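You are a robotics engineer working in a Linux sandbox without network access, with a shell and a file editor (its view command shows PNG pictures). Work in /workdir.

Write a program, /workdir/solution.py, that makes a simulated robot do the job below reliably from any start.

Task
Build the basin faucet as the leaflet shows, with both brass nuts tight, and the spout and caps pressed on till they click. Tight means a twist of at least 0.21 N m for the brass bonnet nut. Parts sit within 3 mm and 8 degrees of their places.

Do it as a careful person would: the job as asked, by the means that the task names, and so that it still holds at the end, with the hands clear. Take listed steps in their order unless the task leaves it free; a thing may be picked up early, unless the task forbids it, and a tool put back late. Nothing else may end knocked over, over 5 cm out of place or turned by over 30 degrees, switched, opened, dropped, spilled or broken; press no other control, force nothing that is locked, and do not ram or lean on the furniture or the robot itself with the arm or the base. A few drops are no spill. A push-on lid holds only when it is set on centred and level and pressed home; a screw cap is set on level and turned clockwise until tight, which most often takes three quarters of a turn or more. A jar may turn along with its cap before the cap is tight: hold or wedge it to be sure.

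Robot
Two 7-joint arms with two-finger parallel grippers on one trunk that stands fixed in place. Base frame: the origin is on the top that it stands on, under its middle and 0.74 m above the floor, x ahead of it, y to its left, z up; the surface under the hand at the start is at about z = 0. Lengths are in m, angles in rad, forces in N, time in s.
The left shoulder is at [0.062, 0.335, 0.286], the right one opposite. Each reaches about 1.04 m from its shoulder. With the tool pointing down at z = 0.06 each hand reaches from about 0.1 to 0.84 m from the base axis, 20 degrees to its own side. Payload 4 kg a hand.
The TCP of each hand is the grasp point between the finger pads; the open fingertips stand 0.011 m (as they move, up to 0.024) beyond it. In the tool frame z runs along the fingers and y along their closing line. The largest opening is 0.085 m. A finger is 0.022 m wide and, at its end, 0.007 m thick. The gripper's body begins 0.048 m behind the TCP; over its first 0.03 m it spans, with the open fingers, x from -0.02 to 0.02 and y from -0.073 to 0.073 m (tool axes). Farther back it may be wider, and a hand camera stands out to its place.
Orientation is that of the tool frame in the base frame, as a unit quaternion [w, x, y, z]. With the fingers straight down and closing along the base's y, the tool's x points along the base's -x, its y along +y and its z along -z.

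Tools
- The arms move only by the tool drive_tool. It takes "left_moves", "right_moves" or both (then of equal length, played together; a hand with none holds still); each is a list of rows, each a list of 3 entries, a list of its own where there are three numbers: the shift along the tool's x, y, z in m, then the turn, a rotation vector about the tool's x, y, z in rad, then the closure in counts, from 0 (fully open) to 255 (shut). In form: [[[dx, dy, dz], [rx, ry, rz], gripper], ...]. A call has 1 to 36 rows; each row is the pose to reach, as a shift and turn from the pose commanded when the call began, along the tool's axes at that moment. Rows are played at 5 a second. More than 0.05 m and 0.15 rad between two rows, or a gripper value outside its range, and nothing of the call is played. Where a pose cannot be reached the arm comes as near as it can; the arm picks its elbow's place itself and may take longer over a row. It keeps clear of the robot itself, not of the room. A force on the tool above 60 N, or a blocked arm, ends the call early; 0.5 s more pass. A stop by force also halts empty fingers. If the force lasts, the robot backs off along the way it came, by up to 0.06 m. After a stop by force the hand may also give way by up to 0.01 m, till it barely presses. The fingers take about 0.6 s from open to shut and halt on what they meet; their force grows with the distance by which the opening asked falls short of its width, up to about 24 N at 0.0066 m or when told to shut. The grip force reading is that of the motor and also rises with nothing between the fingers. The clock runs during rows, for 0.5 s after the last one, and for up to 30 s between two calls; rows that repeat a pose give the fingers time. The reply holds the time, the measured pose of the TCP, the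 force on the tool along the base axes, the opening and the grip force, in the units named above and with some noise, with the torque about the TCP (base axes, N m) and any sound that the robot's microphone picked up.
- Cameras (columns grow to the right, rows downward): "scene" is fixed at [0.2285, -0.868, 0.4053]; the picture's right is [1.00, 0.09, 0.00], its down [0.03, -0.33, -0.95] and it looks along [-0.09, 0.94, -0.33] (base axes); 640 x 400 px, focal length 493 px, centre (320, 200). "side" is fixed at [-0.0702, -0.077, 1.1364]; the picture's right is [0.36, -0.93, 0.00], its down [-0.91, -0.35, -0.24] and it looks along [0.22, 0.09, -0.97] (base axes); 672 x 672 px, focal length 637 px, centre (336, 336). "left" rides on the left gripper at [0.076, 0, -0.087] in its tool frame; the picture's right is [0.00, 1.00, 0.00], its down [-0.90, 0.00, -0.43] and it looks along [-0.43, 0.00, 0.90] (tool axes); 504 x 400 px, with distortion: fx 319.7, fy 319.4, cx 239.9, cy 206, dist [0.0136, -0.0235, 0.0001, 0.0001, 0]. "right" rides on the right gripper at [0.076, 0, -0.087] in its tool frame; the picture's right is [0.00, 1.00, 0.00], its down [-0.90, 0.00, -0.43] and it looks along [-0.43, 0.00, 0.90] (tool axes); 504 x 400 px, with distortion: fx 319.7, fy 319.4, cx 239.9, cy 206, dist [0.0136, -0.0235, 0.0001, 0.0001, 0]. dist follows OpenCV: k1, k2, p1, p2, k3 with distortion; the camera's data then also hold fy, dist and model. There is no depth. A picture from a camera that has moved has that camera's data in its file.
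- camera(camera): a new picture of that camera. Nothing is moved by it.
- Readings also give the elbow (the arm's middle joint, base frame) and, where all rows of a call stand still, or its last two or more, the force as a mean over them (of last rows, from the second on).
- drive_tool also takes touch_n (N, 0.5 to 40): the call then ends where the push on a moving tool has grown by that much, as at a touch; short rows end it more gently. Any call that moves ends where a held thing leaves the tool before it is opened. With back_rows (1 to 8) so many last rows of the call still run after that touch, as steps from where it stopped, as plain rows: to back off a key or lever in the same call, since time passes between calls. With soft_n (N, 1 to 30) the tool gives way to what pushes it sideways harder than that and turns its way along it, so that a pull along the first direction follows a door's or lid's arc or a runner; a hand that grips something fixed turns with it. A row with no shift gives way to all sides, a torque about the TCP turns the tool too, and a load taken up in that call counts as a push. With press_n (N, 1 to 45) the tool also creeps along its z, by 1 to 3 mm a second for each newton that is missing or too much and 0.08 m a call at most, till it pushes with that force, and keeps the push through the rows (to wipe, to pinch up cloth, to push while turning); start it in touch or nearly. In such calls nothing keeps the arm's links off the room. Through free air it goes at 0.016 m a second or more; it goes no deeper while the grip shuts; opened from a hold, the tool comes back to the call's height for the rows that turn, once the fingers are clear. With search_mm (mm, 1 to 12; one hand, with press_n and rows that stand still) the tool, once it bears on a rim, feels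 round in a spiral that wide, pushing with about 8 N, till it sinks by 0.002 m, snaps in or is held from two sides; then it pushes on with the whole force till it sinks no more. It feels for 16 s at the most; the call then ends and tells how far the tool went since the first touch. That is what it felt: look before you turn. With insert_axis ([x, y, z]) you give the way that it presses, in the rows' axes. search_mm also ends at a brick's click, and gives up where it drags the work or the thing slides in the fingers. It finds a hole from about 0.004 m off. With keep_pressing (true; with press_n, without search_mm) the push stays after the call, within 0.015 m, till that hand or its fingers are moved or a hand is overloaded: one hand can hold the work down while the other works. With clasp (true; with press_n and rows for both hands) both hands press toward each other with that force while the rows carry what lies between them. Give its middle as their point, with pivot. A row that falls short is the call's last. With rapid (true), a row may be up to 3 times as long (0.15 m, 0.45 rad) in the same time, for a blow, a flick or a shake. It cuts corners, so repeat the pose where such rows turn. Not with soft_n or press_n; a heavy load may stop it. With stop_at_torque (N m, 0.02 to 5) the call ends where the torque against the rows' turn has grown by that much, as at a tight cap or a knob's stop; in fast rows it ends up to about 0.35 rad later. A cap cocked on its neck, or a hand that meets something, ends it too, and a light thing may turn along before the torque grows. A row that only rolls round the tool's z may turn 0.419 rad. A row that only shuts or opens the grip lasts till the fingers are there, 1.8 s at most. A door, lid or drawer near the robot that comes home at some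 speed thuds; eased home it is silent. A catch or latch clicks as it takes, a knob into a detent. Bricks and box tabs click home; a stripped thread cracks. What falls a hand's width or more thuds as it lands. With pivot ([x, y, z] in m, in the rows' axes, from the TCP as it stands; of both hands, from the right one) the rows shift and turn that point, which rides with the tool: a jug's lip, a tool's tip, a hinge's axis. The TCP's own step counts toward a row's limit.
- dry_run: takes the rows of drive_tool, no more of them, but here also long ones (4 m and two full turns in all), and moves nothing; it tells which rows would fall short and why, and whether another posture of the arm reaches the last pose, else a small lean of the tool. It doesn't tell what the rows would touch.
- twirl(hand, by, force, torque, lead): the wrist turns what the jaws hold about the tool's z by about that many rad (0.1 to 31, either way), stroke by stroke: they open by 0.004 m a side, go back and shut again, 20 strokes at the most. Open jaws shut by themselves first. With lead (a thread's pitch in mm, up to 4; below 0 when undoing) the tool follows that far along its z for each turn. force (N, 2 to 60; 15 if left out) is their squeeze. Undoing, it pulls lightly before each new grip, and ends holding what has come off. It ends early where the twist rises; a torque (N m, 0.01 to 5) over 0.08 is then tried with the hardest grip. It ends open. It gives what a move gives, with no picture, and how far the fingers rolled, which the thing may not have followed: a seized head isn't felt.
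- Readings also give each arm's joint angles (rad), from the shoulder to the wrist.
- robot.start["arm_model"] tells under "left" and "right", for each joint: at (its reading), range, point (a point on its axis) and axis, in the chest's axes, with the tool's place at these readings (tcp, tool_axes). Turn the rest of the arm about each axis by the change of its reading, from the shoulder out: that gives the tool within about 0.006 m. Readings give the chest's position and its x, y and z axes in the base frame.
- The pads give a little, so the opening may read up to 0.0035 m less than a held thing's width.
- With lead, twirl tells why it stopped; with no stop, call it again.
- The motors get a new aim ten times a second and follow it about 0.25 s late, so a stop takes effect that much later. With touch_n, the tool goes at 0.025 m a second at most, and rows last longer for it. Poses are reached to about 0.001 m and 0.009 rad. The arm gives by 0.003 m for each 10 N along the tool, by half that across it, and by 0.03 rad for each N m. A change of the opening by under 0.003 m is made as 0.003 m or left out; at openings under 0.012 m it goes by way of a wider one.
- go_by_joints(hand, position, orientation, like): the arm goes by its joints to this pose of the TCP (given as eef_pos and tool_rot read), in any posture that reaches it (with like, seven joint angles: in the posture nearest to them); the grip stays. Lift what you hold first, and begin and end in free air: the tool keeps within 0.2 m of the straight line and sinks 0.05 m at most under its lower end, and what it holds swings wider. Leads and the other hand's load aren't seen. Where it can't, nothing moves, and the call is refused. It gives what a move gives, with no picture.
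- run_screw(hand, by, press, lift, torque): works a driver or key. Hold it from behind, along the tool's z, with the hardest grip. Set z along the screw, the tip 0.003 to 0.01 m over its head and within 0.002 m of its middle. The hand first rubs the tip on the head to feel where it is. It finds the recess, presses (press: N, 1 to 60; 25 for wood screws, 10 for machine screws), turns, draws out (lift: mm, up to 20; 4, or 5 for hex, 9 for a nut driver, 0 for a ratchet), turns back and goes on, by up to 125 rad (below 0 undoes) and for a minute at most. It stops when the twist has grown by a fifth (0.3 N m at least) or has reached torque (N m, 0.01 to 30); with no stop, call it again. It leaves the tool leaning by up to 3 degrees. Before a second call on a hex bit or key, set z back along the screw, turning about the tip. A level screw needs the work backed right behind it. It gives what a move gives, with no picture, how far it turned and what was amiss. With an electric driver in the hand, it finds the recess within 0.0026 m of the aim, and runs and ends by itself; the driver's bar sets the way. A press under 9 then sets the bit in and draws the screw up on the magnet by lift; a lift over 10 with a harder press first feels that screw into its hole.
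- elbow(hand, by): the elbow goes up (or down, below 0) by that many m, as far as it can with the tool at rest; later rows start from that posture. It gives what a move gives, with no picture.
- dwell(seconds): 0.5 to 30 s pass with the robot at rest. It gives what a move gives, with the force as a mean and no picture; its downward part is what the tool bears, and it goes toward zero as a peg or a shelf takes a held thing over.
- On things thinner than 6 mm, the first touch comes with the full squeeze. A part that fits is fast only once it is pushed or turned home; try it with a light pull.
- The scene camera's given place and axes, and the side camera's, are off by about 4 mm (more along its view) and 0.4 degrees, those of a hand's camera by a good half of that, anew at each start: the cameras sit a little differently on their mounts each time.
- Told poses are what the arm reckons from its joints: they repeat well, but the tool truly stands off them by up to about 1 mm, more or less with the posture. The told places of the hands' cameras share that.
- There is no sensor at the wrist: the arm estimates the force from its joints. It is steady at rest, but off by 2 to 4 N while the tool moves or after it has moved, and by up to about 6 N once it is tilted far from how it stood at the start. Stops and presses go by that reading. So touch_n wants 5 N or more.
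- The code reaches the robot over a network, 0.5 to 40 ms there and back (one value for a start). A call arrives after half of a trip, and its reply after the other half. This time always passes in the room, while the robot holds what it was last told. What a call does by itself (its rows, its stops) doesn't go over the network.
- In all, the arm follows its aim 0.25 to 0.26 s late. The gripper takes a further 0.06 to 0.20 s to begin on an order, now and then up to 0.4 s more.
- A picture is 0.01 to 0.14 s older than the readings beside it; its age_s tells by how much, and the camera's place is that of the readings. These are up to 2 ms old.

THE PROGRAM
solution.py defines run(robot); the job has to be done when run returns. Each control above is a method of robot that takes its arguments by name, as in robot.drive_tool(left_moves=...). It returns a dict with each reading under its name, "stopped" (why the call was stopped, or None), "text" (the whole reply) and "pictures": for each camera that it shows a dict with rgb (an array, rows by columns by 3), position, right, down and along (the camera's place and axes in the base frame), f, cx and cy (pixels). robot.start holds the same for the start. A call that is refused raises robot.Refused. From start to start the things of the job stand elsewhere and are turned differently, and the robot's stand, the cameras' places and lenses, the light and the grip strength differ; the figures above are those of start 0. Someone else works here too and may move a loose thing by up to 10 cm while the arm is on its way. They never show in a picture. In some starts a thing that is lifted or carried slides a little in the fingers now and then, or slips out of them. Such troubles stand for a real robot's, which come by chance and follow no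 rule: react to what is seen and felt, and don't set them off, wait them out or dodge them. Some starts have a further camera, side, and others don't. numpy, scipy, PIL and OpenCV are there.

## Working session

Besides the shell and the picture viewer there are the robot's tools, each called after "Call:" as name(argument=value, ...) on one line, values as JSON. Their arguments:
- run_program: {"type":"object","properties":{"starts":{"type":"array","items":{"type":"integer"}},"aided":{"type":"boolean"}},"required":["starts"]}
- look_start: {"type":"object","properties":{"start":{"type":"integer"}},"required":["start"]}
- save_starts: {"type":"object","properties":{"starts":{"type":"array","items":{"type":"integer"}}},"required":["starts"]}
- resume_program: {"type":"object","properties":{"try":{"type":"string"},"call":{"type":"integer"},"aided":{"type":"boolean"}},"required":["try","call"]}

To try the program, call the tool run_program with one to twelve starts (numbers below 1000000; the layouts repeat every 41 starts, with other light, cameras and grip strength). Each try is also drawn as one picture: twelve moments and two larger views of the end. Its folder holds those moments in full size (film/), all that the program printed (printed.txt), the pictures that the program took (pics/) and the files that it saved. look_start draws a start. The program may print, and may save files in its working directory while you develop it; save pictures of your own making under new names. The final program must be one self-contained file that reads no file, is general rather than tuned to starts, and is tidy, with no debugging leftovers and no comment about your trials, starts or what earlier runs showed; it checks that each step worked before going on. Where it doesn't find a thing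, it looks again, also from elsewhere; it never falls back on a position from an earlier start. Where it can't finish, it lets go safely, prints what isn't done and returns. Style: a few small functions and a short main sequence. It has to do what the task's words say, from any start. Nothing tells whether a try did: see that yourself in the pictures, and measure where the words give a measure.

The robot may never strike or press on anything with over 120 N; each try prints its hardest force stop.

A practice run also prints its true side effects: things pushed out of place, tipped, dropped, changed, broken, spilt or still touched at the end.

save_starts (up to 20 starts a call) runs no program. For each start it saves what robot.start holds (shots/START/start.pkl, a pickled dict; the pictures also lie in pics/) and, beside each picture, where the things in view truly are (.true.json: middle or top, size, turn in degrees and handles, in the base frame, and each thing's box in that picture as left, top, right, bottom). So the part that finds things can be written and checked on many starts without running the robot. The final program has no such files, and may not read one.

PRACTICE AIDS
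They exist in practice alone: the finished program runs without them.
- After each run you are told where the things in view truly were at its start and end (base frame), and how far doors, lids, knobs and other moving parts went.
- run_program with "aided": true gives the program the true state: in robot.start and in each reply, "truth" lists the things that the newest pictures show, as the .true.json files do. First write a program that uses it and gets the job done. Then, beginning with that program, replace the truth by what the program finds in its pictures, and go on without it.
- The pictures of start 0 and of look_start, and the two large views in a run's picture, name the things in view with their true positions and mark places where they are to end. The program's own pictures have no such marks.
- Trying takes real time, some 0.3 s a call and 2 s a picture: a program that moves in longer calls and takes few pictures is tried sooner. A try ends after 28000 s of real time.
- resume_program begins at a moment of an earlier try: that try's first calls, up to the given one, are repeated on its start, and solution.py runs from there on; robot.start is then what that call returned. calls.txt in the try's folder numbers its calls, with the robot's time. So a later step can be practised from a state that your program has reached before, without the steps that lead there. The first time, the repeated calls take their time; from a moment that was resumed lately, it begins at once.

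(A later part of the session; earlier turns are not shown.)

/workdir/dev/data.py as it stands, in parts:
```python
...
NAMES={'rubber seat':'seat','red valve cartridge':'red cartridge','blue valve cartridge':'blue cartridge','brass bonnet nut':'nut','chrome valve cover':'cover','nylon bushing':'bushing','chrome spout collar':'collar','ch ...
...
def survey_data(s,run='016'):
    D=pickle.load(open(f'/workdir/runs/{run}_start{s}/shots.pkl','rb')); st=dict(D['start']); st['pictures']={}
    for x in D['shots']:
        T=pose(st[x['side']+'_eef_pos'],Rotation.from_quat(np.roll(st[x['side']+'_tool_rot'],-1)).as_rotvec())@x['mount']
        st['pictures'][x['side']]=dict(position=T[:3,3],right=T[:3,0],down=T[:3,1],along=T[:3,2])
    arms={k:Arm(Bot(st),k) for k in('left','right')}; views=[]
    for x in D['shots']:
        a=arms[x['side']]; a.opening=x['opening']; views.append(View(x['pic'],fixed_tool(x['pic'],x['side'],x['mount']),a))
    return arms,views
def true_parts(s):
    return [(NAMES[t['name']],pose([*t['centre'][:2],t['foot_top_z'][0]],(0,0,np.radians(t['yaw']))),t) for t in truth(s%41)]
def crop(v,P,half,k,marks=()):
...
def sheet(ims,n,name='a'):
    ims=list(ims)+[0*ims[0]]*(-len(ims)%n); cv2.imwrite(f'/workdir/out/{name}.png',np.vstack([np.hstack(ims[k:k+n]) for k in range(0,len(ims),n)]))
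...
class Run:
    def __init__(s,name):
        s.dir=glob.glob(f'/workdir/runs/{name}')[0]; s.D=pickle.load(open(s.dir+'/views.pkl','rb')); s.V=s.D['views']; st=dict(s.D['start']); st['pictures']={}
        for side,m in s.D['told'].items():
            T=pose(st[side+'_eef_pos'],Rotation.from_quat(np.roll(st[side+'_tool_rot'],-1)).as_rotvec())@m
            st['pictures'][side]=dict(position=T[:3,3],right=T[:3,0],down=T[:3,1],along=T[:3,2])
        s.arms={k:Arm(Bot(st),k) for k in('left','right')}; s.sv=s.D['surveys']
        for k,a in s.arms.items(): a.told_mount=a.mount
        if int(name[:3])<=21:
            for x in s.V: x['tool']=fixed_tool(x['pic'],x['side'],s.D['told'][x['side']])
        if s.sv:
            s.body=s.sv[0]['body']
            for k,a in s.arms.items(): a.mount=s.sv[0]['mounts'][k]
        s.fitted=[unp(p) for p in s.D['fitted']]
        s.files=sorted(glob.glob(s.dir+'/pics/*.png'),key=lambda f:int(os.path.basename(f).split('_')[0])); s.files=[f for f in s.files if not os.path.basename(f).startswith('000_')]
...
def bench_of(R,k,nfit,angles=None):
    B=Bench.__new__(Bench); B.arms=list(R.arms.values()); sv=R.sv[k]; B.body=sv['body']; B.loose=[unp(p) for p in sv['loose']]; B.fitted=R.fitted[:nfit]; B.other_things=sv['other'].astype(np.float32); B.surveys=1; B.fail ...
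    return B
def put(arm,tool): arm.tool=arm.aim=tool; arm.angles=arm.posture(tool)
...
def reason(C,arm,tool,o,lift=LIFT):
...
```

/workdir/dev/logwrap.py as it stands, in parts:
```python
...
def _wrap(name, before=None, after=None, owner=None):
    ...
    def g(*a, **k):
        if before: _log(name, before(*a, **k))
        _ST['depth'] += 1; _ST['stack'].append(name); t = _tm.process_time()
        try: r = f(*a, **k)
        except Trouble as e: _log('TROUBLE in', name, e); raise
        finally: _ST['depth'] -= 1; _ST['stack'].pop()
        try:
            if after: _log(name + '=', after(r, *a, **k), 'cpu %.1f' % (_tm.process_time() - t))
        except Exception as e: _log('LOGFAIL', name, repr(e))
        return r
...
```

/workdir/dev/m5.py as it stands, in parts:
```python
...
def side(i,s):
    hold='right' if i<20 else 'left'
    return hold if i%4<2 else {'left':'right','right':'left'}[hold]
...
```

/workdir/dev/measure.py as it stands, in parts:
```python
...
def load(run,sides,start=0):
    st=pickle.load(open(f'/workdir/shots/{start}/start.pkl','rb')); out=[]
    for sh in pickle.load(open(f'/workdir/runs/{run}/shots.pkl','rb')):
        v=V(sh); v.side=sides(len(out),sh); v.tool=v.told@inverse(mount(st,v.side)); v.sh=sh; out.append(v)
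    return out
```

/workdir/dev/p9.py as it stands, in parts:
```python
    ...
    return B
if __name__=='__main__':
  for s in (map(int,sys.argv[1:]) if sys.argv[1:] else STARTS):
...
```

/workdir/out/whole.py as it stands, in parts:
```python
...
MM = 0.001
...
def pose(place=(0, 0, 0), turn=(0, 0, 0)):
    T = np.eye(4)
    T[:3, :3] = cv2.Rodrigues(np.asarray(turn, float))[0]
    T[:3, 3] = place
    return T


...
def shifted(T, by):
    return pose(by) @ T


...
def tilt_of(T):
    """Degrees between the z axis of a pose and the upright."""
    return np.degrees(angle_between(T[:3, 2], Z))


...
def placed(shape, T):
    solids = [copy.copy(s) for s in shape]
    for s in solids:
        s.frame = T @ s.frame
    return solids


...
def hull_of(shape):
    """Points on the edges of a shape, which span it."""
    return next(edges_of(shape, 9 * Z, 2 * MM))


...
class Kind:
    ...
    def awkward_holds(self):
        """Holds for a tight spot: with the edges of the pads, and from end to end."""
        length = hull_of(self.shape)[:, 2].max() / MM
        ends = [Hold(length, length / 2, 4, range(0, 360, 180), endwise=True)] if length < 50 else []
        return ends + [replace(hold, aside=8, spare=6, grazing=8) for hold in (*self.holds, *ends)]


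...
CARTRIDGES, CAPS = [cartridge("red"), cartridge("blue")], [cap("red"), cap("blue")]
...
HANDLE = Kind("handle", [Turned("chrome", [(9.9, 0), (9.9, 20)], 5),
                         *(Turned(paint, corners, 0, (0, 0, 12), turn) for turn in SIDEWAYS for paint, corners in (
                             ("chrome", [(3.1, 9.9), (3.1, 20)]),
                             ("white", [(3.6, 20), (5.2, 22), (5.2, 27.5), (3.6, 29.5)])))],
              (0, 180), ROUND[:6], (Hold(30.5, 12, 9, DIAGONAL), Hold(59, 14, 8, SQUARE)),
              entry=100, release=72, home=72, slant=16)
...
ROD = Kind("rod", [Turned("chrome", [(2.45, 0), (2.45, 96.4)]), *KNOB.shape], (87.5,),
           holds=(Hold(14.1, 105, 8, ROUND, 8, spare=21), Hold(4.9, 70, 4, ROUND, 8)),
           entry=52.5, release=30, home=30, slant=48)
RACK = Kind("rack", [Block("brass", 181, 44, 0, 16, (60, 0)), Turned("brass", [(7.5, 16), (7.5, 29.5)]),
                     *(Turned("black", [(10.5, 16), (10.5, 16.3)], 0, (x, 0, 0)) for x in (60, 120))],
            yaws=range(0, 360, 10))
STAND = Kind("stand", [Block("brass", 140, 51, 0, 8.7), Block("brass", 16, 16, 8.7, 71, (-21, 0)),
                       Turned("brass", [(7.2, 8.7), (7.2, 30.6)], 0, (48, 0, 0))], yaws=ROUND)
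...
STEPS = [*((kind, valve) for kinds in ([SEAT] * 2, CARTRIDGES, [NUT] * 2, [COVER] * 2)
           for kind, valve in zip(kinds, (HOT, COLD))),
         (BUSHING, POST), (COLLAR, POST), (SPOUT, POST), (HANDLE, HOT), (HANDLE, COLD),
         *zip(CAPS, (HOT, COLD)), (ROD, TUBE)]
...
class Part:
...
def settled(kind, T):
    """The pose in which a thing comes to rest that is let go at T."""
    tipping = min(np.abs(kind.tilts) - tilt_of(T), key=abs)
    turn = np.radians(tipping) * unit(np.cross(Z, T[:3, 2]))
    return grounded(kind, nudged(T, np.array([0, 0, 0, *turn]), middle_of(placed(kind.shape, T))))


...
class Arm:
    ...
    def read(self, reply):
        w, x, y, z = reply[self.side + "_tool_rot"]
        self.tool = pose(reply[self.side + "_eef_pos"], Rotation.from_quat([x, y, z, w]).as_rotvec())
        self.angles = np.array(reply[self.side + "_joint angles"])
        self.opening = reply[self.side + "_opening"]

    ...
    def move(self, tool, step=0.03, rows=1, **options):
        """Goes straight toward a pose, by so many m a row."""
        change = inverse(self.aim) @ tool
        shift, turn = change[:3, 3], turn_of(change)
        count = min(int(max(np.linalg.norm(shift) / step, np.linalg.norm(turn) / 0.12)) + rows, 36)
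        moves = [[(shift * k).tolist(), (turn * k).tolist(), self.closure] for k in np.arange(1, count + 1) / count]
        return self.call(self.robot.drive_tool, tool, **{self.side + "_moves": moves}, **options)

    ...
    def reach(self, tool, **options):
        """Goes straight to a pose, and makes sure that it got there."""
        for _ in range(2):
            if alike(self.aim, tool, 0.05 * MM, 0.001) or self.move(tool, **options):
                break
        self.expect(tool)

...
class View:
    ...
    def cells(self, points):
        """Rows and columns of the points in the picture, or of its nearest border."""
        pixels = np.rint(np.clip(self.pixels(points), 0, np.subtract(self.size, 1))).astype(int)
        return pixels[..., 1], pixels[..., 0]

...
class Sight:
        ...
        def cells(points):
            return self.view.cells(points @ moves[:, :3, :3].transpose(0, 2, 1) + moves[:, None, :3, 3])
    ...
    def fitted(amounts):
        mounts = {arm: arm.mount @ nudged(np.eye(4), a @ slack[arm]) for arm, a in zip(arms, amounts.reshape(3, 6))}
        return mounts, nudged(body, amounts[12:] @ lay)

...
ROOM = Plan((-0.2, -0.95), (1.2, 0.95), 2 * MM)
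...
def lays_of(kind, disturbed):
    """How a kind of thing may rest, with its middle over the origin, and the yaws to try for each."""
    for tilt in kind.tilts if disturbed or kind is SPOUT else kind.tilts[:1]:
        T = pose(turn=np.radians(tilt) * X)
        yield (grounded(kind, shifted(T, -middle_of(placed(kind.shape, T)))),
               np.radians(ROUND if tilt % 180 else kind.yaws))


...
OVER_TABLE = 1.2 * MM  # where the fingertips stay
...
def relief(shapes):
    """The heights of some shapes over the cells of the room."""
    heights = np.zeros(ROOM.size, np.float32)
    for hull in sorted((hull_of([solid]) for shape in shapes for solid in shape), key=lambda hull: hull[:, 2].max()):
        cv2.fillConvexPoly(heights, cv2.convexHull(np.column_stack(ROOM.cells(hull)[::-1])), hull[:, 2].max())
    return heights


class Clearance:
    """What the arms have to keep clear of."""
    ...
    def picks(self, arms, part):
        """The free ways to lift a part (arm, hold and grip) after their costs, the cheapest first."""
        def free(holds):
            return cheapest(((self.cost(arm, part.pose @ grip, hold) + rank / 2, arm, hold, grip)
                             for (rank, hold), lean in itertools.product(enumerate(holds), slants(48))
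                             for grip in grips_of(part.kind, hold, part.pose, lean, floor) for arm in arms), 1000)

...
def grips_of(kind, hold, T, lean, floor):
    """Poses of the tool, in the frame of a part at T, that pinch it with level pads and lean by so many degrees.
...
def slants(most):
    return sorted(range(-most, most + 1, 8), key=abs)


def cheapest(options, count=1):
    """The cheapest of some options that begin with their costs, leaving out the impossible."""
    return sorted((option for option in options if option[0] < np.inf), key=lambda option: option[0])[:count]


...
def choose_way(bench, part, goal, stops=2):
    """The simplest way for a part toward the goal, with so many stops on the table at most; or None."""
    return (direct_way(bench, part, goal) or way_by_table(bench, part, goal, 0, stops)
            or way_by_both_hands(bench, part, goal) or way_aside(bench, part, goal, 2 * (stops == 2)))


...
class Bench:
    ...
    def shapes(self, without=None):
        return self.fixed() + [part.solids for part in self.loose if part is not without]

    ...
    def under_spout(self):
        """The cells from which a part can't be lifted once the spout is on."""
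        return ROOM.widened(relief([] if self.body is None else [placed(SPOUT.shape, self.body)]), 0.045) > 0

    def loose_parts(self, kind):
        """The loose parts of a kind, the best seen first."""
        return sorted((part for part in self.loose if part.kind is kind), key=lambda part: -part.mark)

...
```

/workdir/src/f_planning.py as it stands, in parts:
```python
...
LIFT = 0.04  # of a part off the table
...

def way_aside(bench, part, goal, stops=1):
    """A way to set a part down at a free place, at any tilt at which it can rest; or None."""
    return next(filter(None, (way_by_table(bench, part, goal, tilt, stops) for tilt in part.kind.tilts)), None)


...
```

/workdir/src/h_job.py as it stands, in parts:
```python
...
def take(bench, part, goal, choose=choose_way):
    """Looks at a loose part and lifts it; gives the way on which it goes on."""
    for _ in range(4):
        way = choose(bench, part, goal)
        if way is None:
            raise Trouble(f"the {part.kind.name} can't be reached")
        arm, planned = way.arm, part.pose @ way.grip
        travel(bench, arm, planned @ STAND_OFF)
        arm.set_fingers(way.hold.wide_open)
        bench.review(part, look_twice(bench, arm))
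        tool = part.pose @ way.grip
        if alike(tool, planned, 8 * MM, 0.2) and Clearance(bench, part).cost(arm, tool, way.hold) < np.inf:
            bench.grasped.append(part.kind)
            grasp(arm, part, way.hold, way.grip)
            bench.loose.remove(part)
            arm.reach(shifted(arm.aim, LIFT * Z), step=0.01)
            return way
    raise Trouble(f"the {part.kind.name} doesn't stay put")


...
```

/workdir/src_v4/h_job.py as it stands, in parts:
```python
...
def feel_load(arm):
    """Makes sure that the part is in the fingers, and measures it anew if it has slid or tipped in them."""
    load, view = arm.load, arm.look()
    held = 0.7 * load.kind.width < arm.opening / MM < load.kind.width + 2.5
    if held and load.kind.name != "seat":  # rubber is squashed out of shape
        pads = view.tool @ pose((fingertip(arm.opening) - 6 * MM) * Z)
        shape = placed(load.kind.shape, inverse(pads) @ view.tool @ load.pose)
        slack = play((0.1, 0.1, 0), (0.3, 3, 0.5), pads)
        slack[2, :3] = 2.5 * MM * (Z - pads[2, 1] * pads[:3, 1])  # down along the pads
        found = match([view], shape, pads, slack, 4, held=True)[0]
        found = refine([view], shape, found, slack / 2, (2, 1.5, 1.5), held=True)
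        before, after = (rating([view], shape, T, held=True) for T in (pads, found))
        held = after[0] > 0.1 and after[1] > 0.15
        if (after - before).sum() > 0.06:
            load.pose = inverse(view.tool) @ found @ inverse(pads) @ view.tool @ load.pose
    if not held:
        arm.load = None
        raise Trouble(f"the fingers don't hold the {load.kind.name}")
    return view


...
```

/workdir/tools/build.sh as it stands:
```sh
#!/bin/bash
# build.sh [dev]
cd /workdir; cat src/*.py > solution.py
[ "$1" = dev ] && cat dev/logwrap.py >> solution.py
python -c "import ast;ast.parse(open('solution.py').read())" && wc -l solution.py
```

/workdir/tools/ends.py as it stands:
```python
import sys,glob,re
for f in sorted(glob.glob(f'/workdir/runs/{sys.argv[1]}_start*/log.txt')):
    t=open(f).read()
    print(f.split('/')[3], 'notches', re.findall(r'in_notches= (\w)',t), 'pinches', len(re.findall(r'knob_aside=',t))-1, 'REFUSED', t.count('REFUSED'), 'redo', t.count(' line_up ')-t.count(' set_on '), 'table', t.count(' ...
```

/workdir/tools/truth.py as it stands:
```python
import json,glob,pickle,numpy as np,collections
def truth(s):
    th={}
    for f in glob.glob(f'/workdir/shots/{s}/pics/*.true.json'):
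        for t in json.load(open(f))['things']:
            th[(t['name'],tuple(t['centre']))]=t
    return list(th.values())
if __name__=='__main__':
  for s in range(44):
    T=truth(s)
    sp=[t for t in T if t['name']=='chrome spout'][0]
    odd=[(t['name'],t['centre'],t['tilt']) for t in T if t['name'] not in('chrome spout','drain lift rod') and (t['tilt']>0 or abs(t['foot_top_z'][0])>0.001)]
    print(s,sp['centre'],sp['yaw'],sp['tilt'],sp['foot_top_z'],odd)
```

View /workdir/out/a.png

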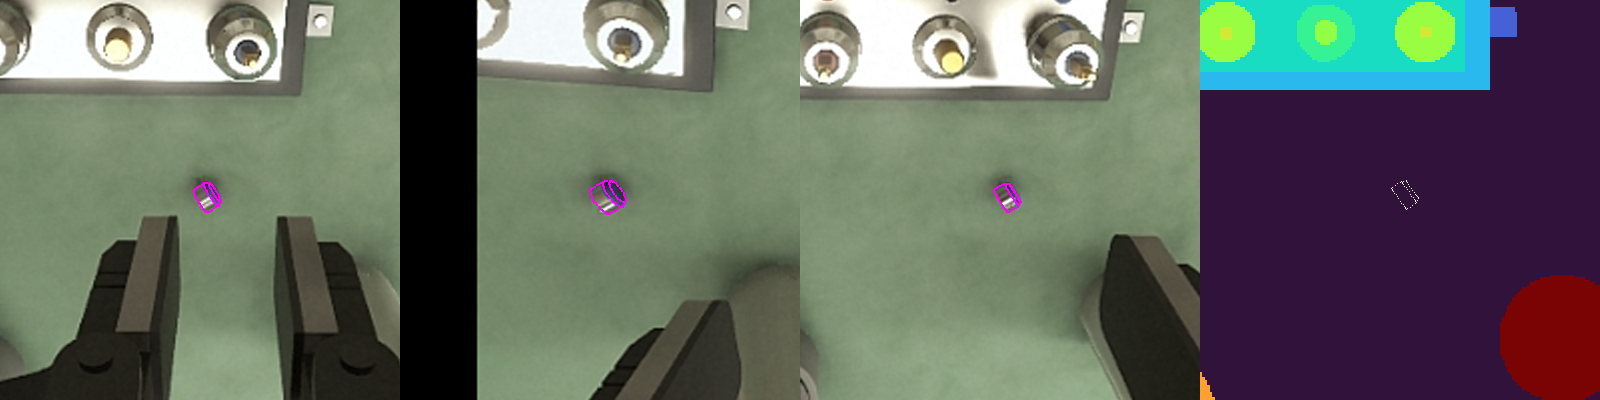

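```bash
cd /workdir; python - <<'E'
import sys; sys.path.insert(0,'tools'); from sub import sub
sub('src/f_planning.py','def way_aside(bench, part, goal, stops=1):','def way_aside(bench, part, goal, stops=2):')
sub('src/h_job.py','arm.reach(shifted(arm.aim, LIFT * Z), step=0.01)','arm.move(shifted(arm.aim, LIFT * Z), step=0.01)')
E
grep -h "out of reach" runs/028*/log.txt runs/026*/log.txt | sed 's/.*hand out of reach//' | cut -c1-220 | sort | uniq -c | sort -rn | head -5; grep -h REFUSED runs/028*/log.txt | cut -c1-250; cd dev; cat > d1.py <<'E'
from data import *
for d in sorted(glob.glob('/workdir/runs/02[3678]_start*')):
    n=os.path.basename(d)
    try: D=pickle.load(open(d+'/views.pkl','rb'))
    except Exception: continue
    L=open(d+'/log.txt').read().split('\n'); V=D['views']; seen=set()
    for l in L:
        if 'TROUBLE in' in l and "don't hold" in l:
            c=int(l.split()[0]); name=l.split("hold the ")[1]
            if c in seen: continue
            seen.add(c); ph=l.split('TROUBLE in ')[1].split()[0]
            k=[x for x in D['calls'] if not isinstance(x[2],str)][c-1]; k=k if k[0]!='camera' else [x for x in D['calls'] if not isinstance(x[2],str)][c-2]
            prev=[v for v in V if v['call']<=c][-1]; side=prev['side']; P=np.array(k[2][side+'_eef_pos'])
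            before=[t for v in V if v['call']<=c for t in v['truth'] or [] if NAMES.get(t['name'])==name]
            after=[t for v in [v for v in V if v['call']>c][:14] for t in v['truth'] or [] if NAMES.get(t['name'])==name]
            new=[t for t in after if all(np.linalg.norm(np.subtract(t['centre'],b['centre']))>.002 for b in before)]
            b=D['surveys'][0]['body']
            if new: t=new[-1]; print(n[:3],n[-3:],'%-14s %-9s'%(name,ph),'z %3.0f'%(P[2]*1e3),'body %3.0f'%(np.linalg.norm((P-b[:3,3])[:2])*1e3),'rolled %3.0f'%(np.linalg.norm((t['centre']-P)[:2])*1e3),'tilt',t['tilt'],'foot %.0f'%(t['foot_top_z'][0]*1e3))
            else: print(n[:3],n[-3:],name,ph,'z %3.0f'%(P[2]*1e3),'same place')
E
timeout 500 python d1.py
```

```text
      1 , approached as far as the arm can: row 2 (row 2: the arm would meet the robot's body; short by 0.006 m and 0.0 rad)
      1 , approached as far as the arm can: row 1 (row 1: the arm would meet the robot's body; short by 0.009 m and 0.0 rad)
      1 , approached as far as the arm can: row 1 (row 1: the arm would meet the robot's body; short by 0.004 m and 0.0 rad)
 510 1016.5    REFUSED go_by_joints it found no way there; nothing moved [ 305.23 -170.28  182.15]
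 729 1383.0    REFUSED go_by_joints it found no way there; nothing moved [304.43 259.66 190.46]
 709 1296.8   REFUSED go_by_joints it found no way there; nothing moved [459.97  15.34 362.35]
 476  894.2   REFUSED go_by_joints it found no way there; nothing moved [460.24  -6.04 360.36]
023 124 nut            feel_load z  27 body 200 rolled  93 tilt 0 foot 0
023 125 seat           set_down  z  80 body 158 rolled  17 tilt 0 foot 0
023 125 red cartridge feel_load z  27 same place
023 125 red cartridge feel_load z  28 same place
023 125 red cartridge feel_load z  27 same place
023 125 handle         feel_load z 134 body  80 rolled   1 tilt 0 foot 72
023 126 red cartridge feel_load z  28 same place
023 126 blue cartridge take z 102 same place
023 126 cover          feel_load z  40 body 362 rolled  78 tilt 0 foot 0
023 126 bushing feel_load z  26 same place
023 126 bushing feel_load z  26 same place
023 127 seat           feel_load z  28 body 249 rolled  76 tilt 0 foot 0
023 128 red cartridge  take      z 100 body 399 rolled  88 tilt 103 foot -12
023 128 nut            line_up   z  84 body 414 rolled  92 tilt 180 foot 0
023 133 seat           feel_load z  28 body 189 rolled  68 tilt 0 foot 0
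023 133 bushing feel_load z  25 same place
023 135 cover          feel_load z  38 body 119 rolled  82 tilt 0 foot 0
026 136 seat           line_up   z  94 body  90 rolled 191 tilt 90 foot -4
026 138 bushing        feel_load z  26 body 164 rolled  86 tilt 0 foot 0
026 138 spout feel_load z  70 same place
026 142 nut            line_up   z 140 body 275 rolled  23 tilt 180 foot 0
026 142 cover          line_up   z  99 body 340 rolled  35 tilt 95 foot -11
026 142 handle         take      z  68 body 515 rolled  18 tilt 0 foot 0
026 144 cover take z  77 same place
026 144 cover          line_up   z 116 body 325 rolled  48 tilt 0 foot 0
026 144 cover          line_up   z 161 body 109 rolled  95 tilt 95 foot -12
026 144 blue cap       take      z  67 body 190 rolled  32 tilt 180 foot 0
026 146 seat           line_up   z 130 body  80 rolled 160 tilt 0 foot 30
026 146 red cartridge  set_down  z 153 body 294 rolled  23 tilt 0 foot 0
027 148 rod            line_up   z 220 body  39 rolled 106 tilt 87 foot -6
027 153 nut            take      z  63 body 426 rolled  21 tilt 0 foot 0
027 154 nut            feel_load z  29 body 274 rolled  66 tilt 0 foot 0
027 157 seat           feel_load z  28 body 328 rolled  55 tilt 0 foot 0
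028 189 cover          line_up   z 111 body 108 rolled  98 tilt 95 foot -9
028 189 collar         feel_load z  24 body 176 rolled  70 tilt 0 foot 0
028 189 handle         take      z  63 body 208 rolled   6 tilt 0 foot 0
028 192 blue cap       set_down  z 101 body  76 rolled  71 tilt 86 foot -4
028 197 seat           line_up   z 116 body 126 rolled  15 tilt 0 foot 0
028 198 seat           feel_load z  28 body 328 rolled  75 tilt 0 foot 0
028 199 nut            line_up   z 123 body 148 rolled  60 tilt 180 foot 0
028 199 collar         take      z  65 body 147 rolled   1 tilt 0 foot 0
028 199 handle         take      z  69 body 477 rolled  32 tilt 0 foot 0
028 199 handle         take      z  69 body 499 rolled  17 tilt 0 foot 0
028 200 red cap        feel_load z  26 body 387 rolled  93 tilt 0 foot 0
```

```bash
cd /workdir/dev; cat > mc.py <<'E'
from data import *
names=[os.path.basename(d) for d in sorted(glob.glob('/workdir/runs/02[68]_start*'))]
Runs={}
def scene(seed):
    dice=np.random.default_rng(seed); n=names[dice.integers(len(names))]
    if n not in Runs:
        Runs[n]=R=Run(n); R.V=R.D=None
    R=Runs[n]; B=bench_of(R,0,0); B.fitted=[]
    for a in B.arms: put(a,a.rest)
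    k=dice.integers(16)
    for kind,spot in STEPS[:k]:
        B.loose.remove(B.loose_parts(kind)[0]); B.fitted.append(Part(kind,B.body@pose(np.array([*spot,kind.home])*MM)))
    if k>10: B.loose=[p for p in B.loose if p.kind is STEPS[k][0] and p is B.loose_parts(p.kind)[0] or p.kind not in (HANDLE,*CAPS) or not B.under_spout()[ROOM.cells(hull_of(p.solids))].any()]
    kind,spot=STEPS[k]; part=B.loose_parts(kind)[0]; goal=B.body@pose(np.array([*spot,kind.release])*MM)
    C=Clearance(B,part); lays=list(lays_of(kind,True)); free=np.minimum(C.near,np.maximum(B.other_things,relief([s for s in B.shapes(part)][:4+min(k,10)]+[p.solids for p in B.loose if p is not part])))
    while True:
        lay,_=lays[dice.integers(len(lays))]; f=dice.choice([0,0,dice.uniform()])
        P=(part.pose[:3,3]*(1-f)+goal[:3,3]*f)*(1,1,0)+np.array([*dice.normal(size=2)*.045,0])
        T=pose(P,dice.uniform(0,7)*Z)@lay
        if not free[ROOM.cells(hull_of(placed(kind.shape,T)))].any(): break
    part.pose=T
    return n,k,B,part,goal
if __name__=='__main__':
  for seed in range(int(sys.argv[1]),int(sys.argv[2])):
    n,k,B,part,goal=scene(seed); t=time.time(); s='%d %s %d %s tilt %.0f %s:'%(seed,n[:3]+n[-3:],k,part.kind.name.replace(' ','_'),tilt_of(part.pose),(part.pose[:2,3]*1e3).round()); res='LOOP'
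    if not choose_way(B,part,goal):
        others=[o for o in B.loose if o is not part and o.kind not in (RACK,STAND,ROD)]
        for gap,o in cheapest([(cdist(hull_of(part.solids),hull_of(o.solids)).min(),o) for o in others]):
            w=gap<.06 and way_aside(B,o,B.body@pose(.1*Z))
            if w: o.pose=settled(o.kind,w.goal); s+=' room'
    for _ in range(5):
        w=choose_way(B,part,goal)
        if w is None: res='FAIL picks=%d'%len(Clearance(B,part).picks(B.arms,part)); break
        if w.hold.grazing: s+=' awkward'
        if w.final or w.taker: res='ok' if w.final else 'ok hand'; break
        part.pose=settled(part.kind,w.goal); s+=' table%.0f'%tilt_of(w.goal)
    print(s,res,'%.0fs'%(time.time()-t),flush=True)
E
(timeout 560 python mc.py 0 1000 > ../out/mc_a.txt 2>&1 &); timeout 560 python mc.py 1000 2000 > ../out/mc_b.txt 2>&1; cat ../out/mc_[ab].txt | wc -l; grep -h "FAIL\|LOOP\|Error" ../out/mc_[ab].txt
```

```text
147
23 026136 11 handle tilt 0 [ 25. 256.]: FAIL picks=0 9s
1021 026140 5 nut tilt 90 [ -1. 187.]: FAIL picks=0 5s
1055 026146 12 handle tilt 0 [220.  17.]: FAIL picks=0 12s
1069 028189 15 rod tilt 88 [373. -17.]: FAIL picks=0 4s
```

```bash
cd /workdir/dev; cat ../out/mc_[ab].txt | awk -F: '{print $2}' | sed 's/ [0-9]*s$//' | sort | uniq -c | sort -rn | head -12; cat > mc2.py <<'E'
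from mc import *
ims=[]
for seed in map(int,sys.argv[1:]):
    n,k,B,p,goal=scene(seed); C=Clearance(B,p); print(seed,p.kind.name)
    for arm in B.arms:
      for hold in (*p.kind.holds,*p.kind.awkward_holds()):
        c=collections.Counter(reason(C,arm,p.pose@g,hold.wide_open) for lean in slants(48) for g in grips_of(p.kind,hold,p.pose,lean,OVER_TABLE))
        print('  ',arm.side[0],hold.width,hold.aside,hold.endwise,dict(c))
    h=np.pad(C.near,80); r,c=[int(x[0])+80 for x in ROOM.cells(p.pose[None,:3,3])]
    im=cv2.applyColorMap(np.uint8(np.clip(h[r-80:r+80,c-80:c+80]/0.3,0,1)**.5*255),cv2.COLORMAP_TURBO); im=cv2.resize(im,(400,400),interpolation=cv2.INTER_NEAREST)
    for q in hull_of(p.solids): im[int((q[0]-p.pose[0,3])/.002*2.5+201),int((q[1]-p.pose[1,3])/.002*2.5+201)]=255
    ims.append(np.ascontiguousarray(im[::-1,::-1]))
sheet(ims,4)
E
timeout 400 python mc2.py 23 1021 1055 1069
```

```text
     56  ok hand
     42  ok
     21  table90 table10 ok
      7  table10 ok
      4  FAIL picks=0
      3  table7 ok
      3  table100 table10 ok
      3  table0 ok
      2  table100 ok hand
      2  table1 ok
      1  table98 table10 ok
      1  table6 ok
23 handle
   l 30.5 0 False {'ikg': 6, 'fingers': 14}
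   l 59 0 False {'fingers': 34, 'ikg': 16, 'linkg': 1, 'handg': 1}
   l 20.0 0 True {}
   l 30.5 8 False {}
   l 59 8 False {'fingers': 34, 'ikg': 15, 'linkg': 2, 'handg': 1}
   l 20.0 8 True {}
   r 30.5 0 False {'handg': 6, 'fingers': 14}
   r 59 0 False {'fingers': 34, 'handg': 15, 'linkg': 2, 'ikg': 1}
   r 20.0 0 True {}
   r 30.5 8 False {}
   r 59 8 False {'fingers': 34, 'handg': 15, 'linkg': 2, 'ikg': 1}
   r 20.0 8 True {}
1021 nut
   l 32.9 0 False {'ikg': 22, 'handg': 4}
   l 18.0 0 True {'ikg': 22, 'handg': 4}
   l 32.9 8 False {'ikg': 22, 'handg': 4}
   l 18.0 8 True {'ikg': 22, 'handg': 4}
   r 32.9 0 False {'linkg': 11, 'handg': 10, 'ikg': 4, 'colg': 1}
   r 18.0 0 True {'linkg': 8, 'colg': 9, 'handg': 9}
   r 32.9 8 False {'linkg': 9, 'handg': 12, 'ikg': 4, 'colg': 1}
   r 18.0 8 True {'linkg': 9, 'colg': 9, 'handg': 8}
1055 handle
   l 30.5 0 False {'handg': 6, 'fingers': 14}
   l 59 0 False {'handg': 16, 'fingers': 28, 'ikg': 8}
   l 20.0 0 True {}
   l 30.5 8 False {}
   l 59 8 False {'handg': 16, 'fingers': 28, 'ikg': 8}
   l 20.0 8 True {}
   r 30.5 0 False {'handg': 6, 'fingers': 14}
   r 59 0 False {'handg': 24, 'fingers': 28}
   r 20.0 0 True {}
   r 30.5 8 False {}
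   r 59 8 False {'handg': 24, 'fingers': 28}
   r 20.0 8 True {}
1069 rod
   l 14.1 0 False {'fingers': 26}
   l 4.9 0 False {'fingers': 26}
   l 14.1 8 False {'fingers': 14}
   l 4.9 8 False {'fingers': 10}
   r 14.1 0 False {'fingers': 26}
   r 4.9 0 False {'fingers': 26}
   r 14.1 8 False {'fingers': 14}
   r 4.9 8 False {'fingers': 10}
```

View /workdir/out/a.png

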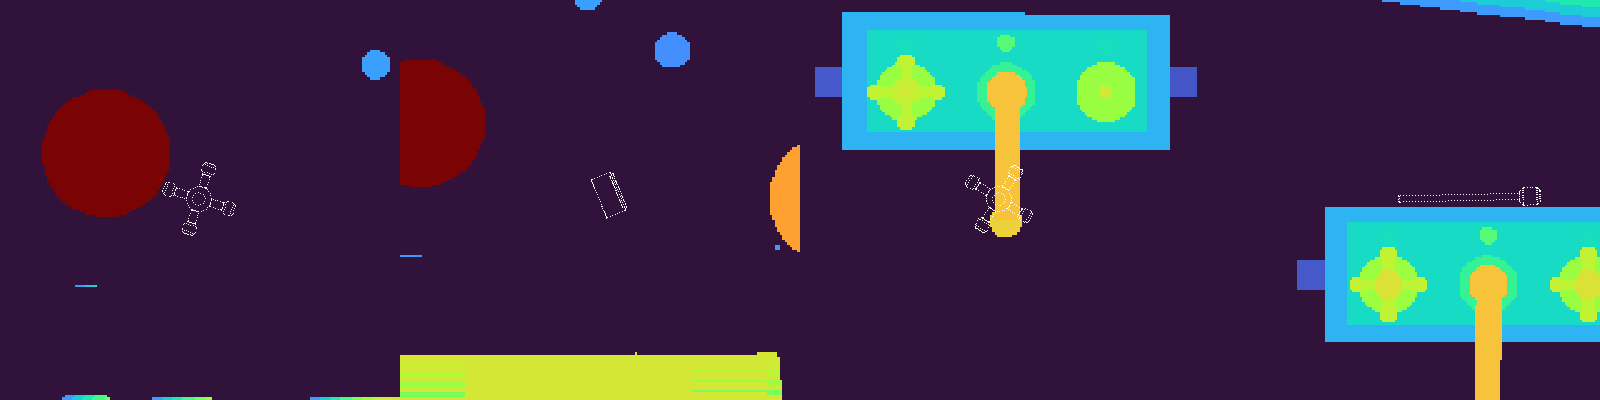

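```bash
cd /workdir; tools/build.sh dev
```

```text
1818 solution.py
```

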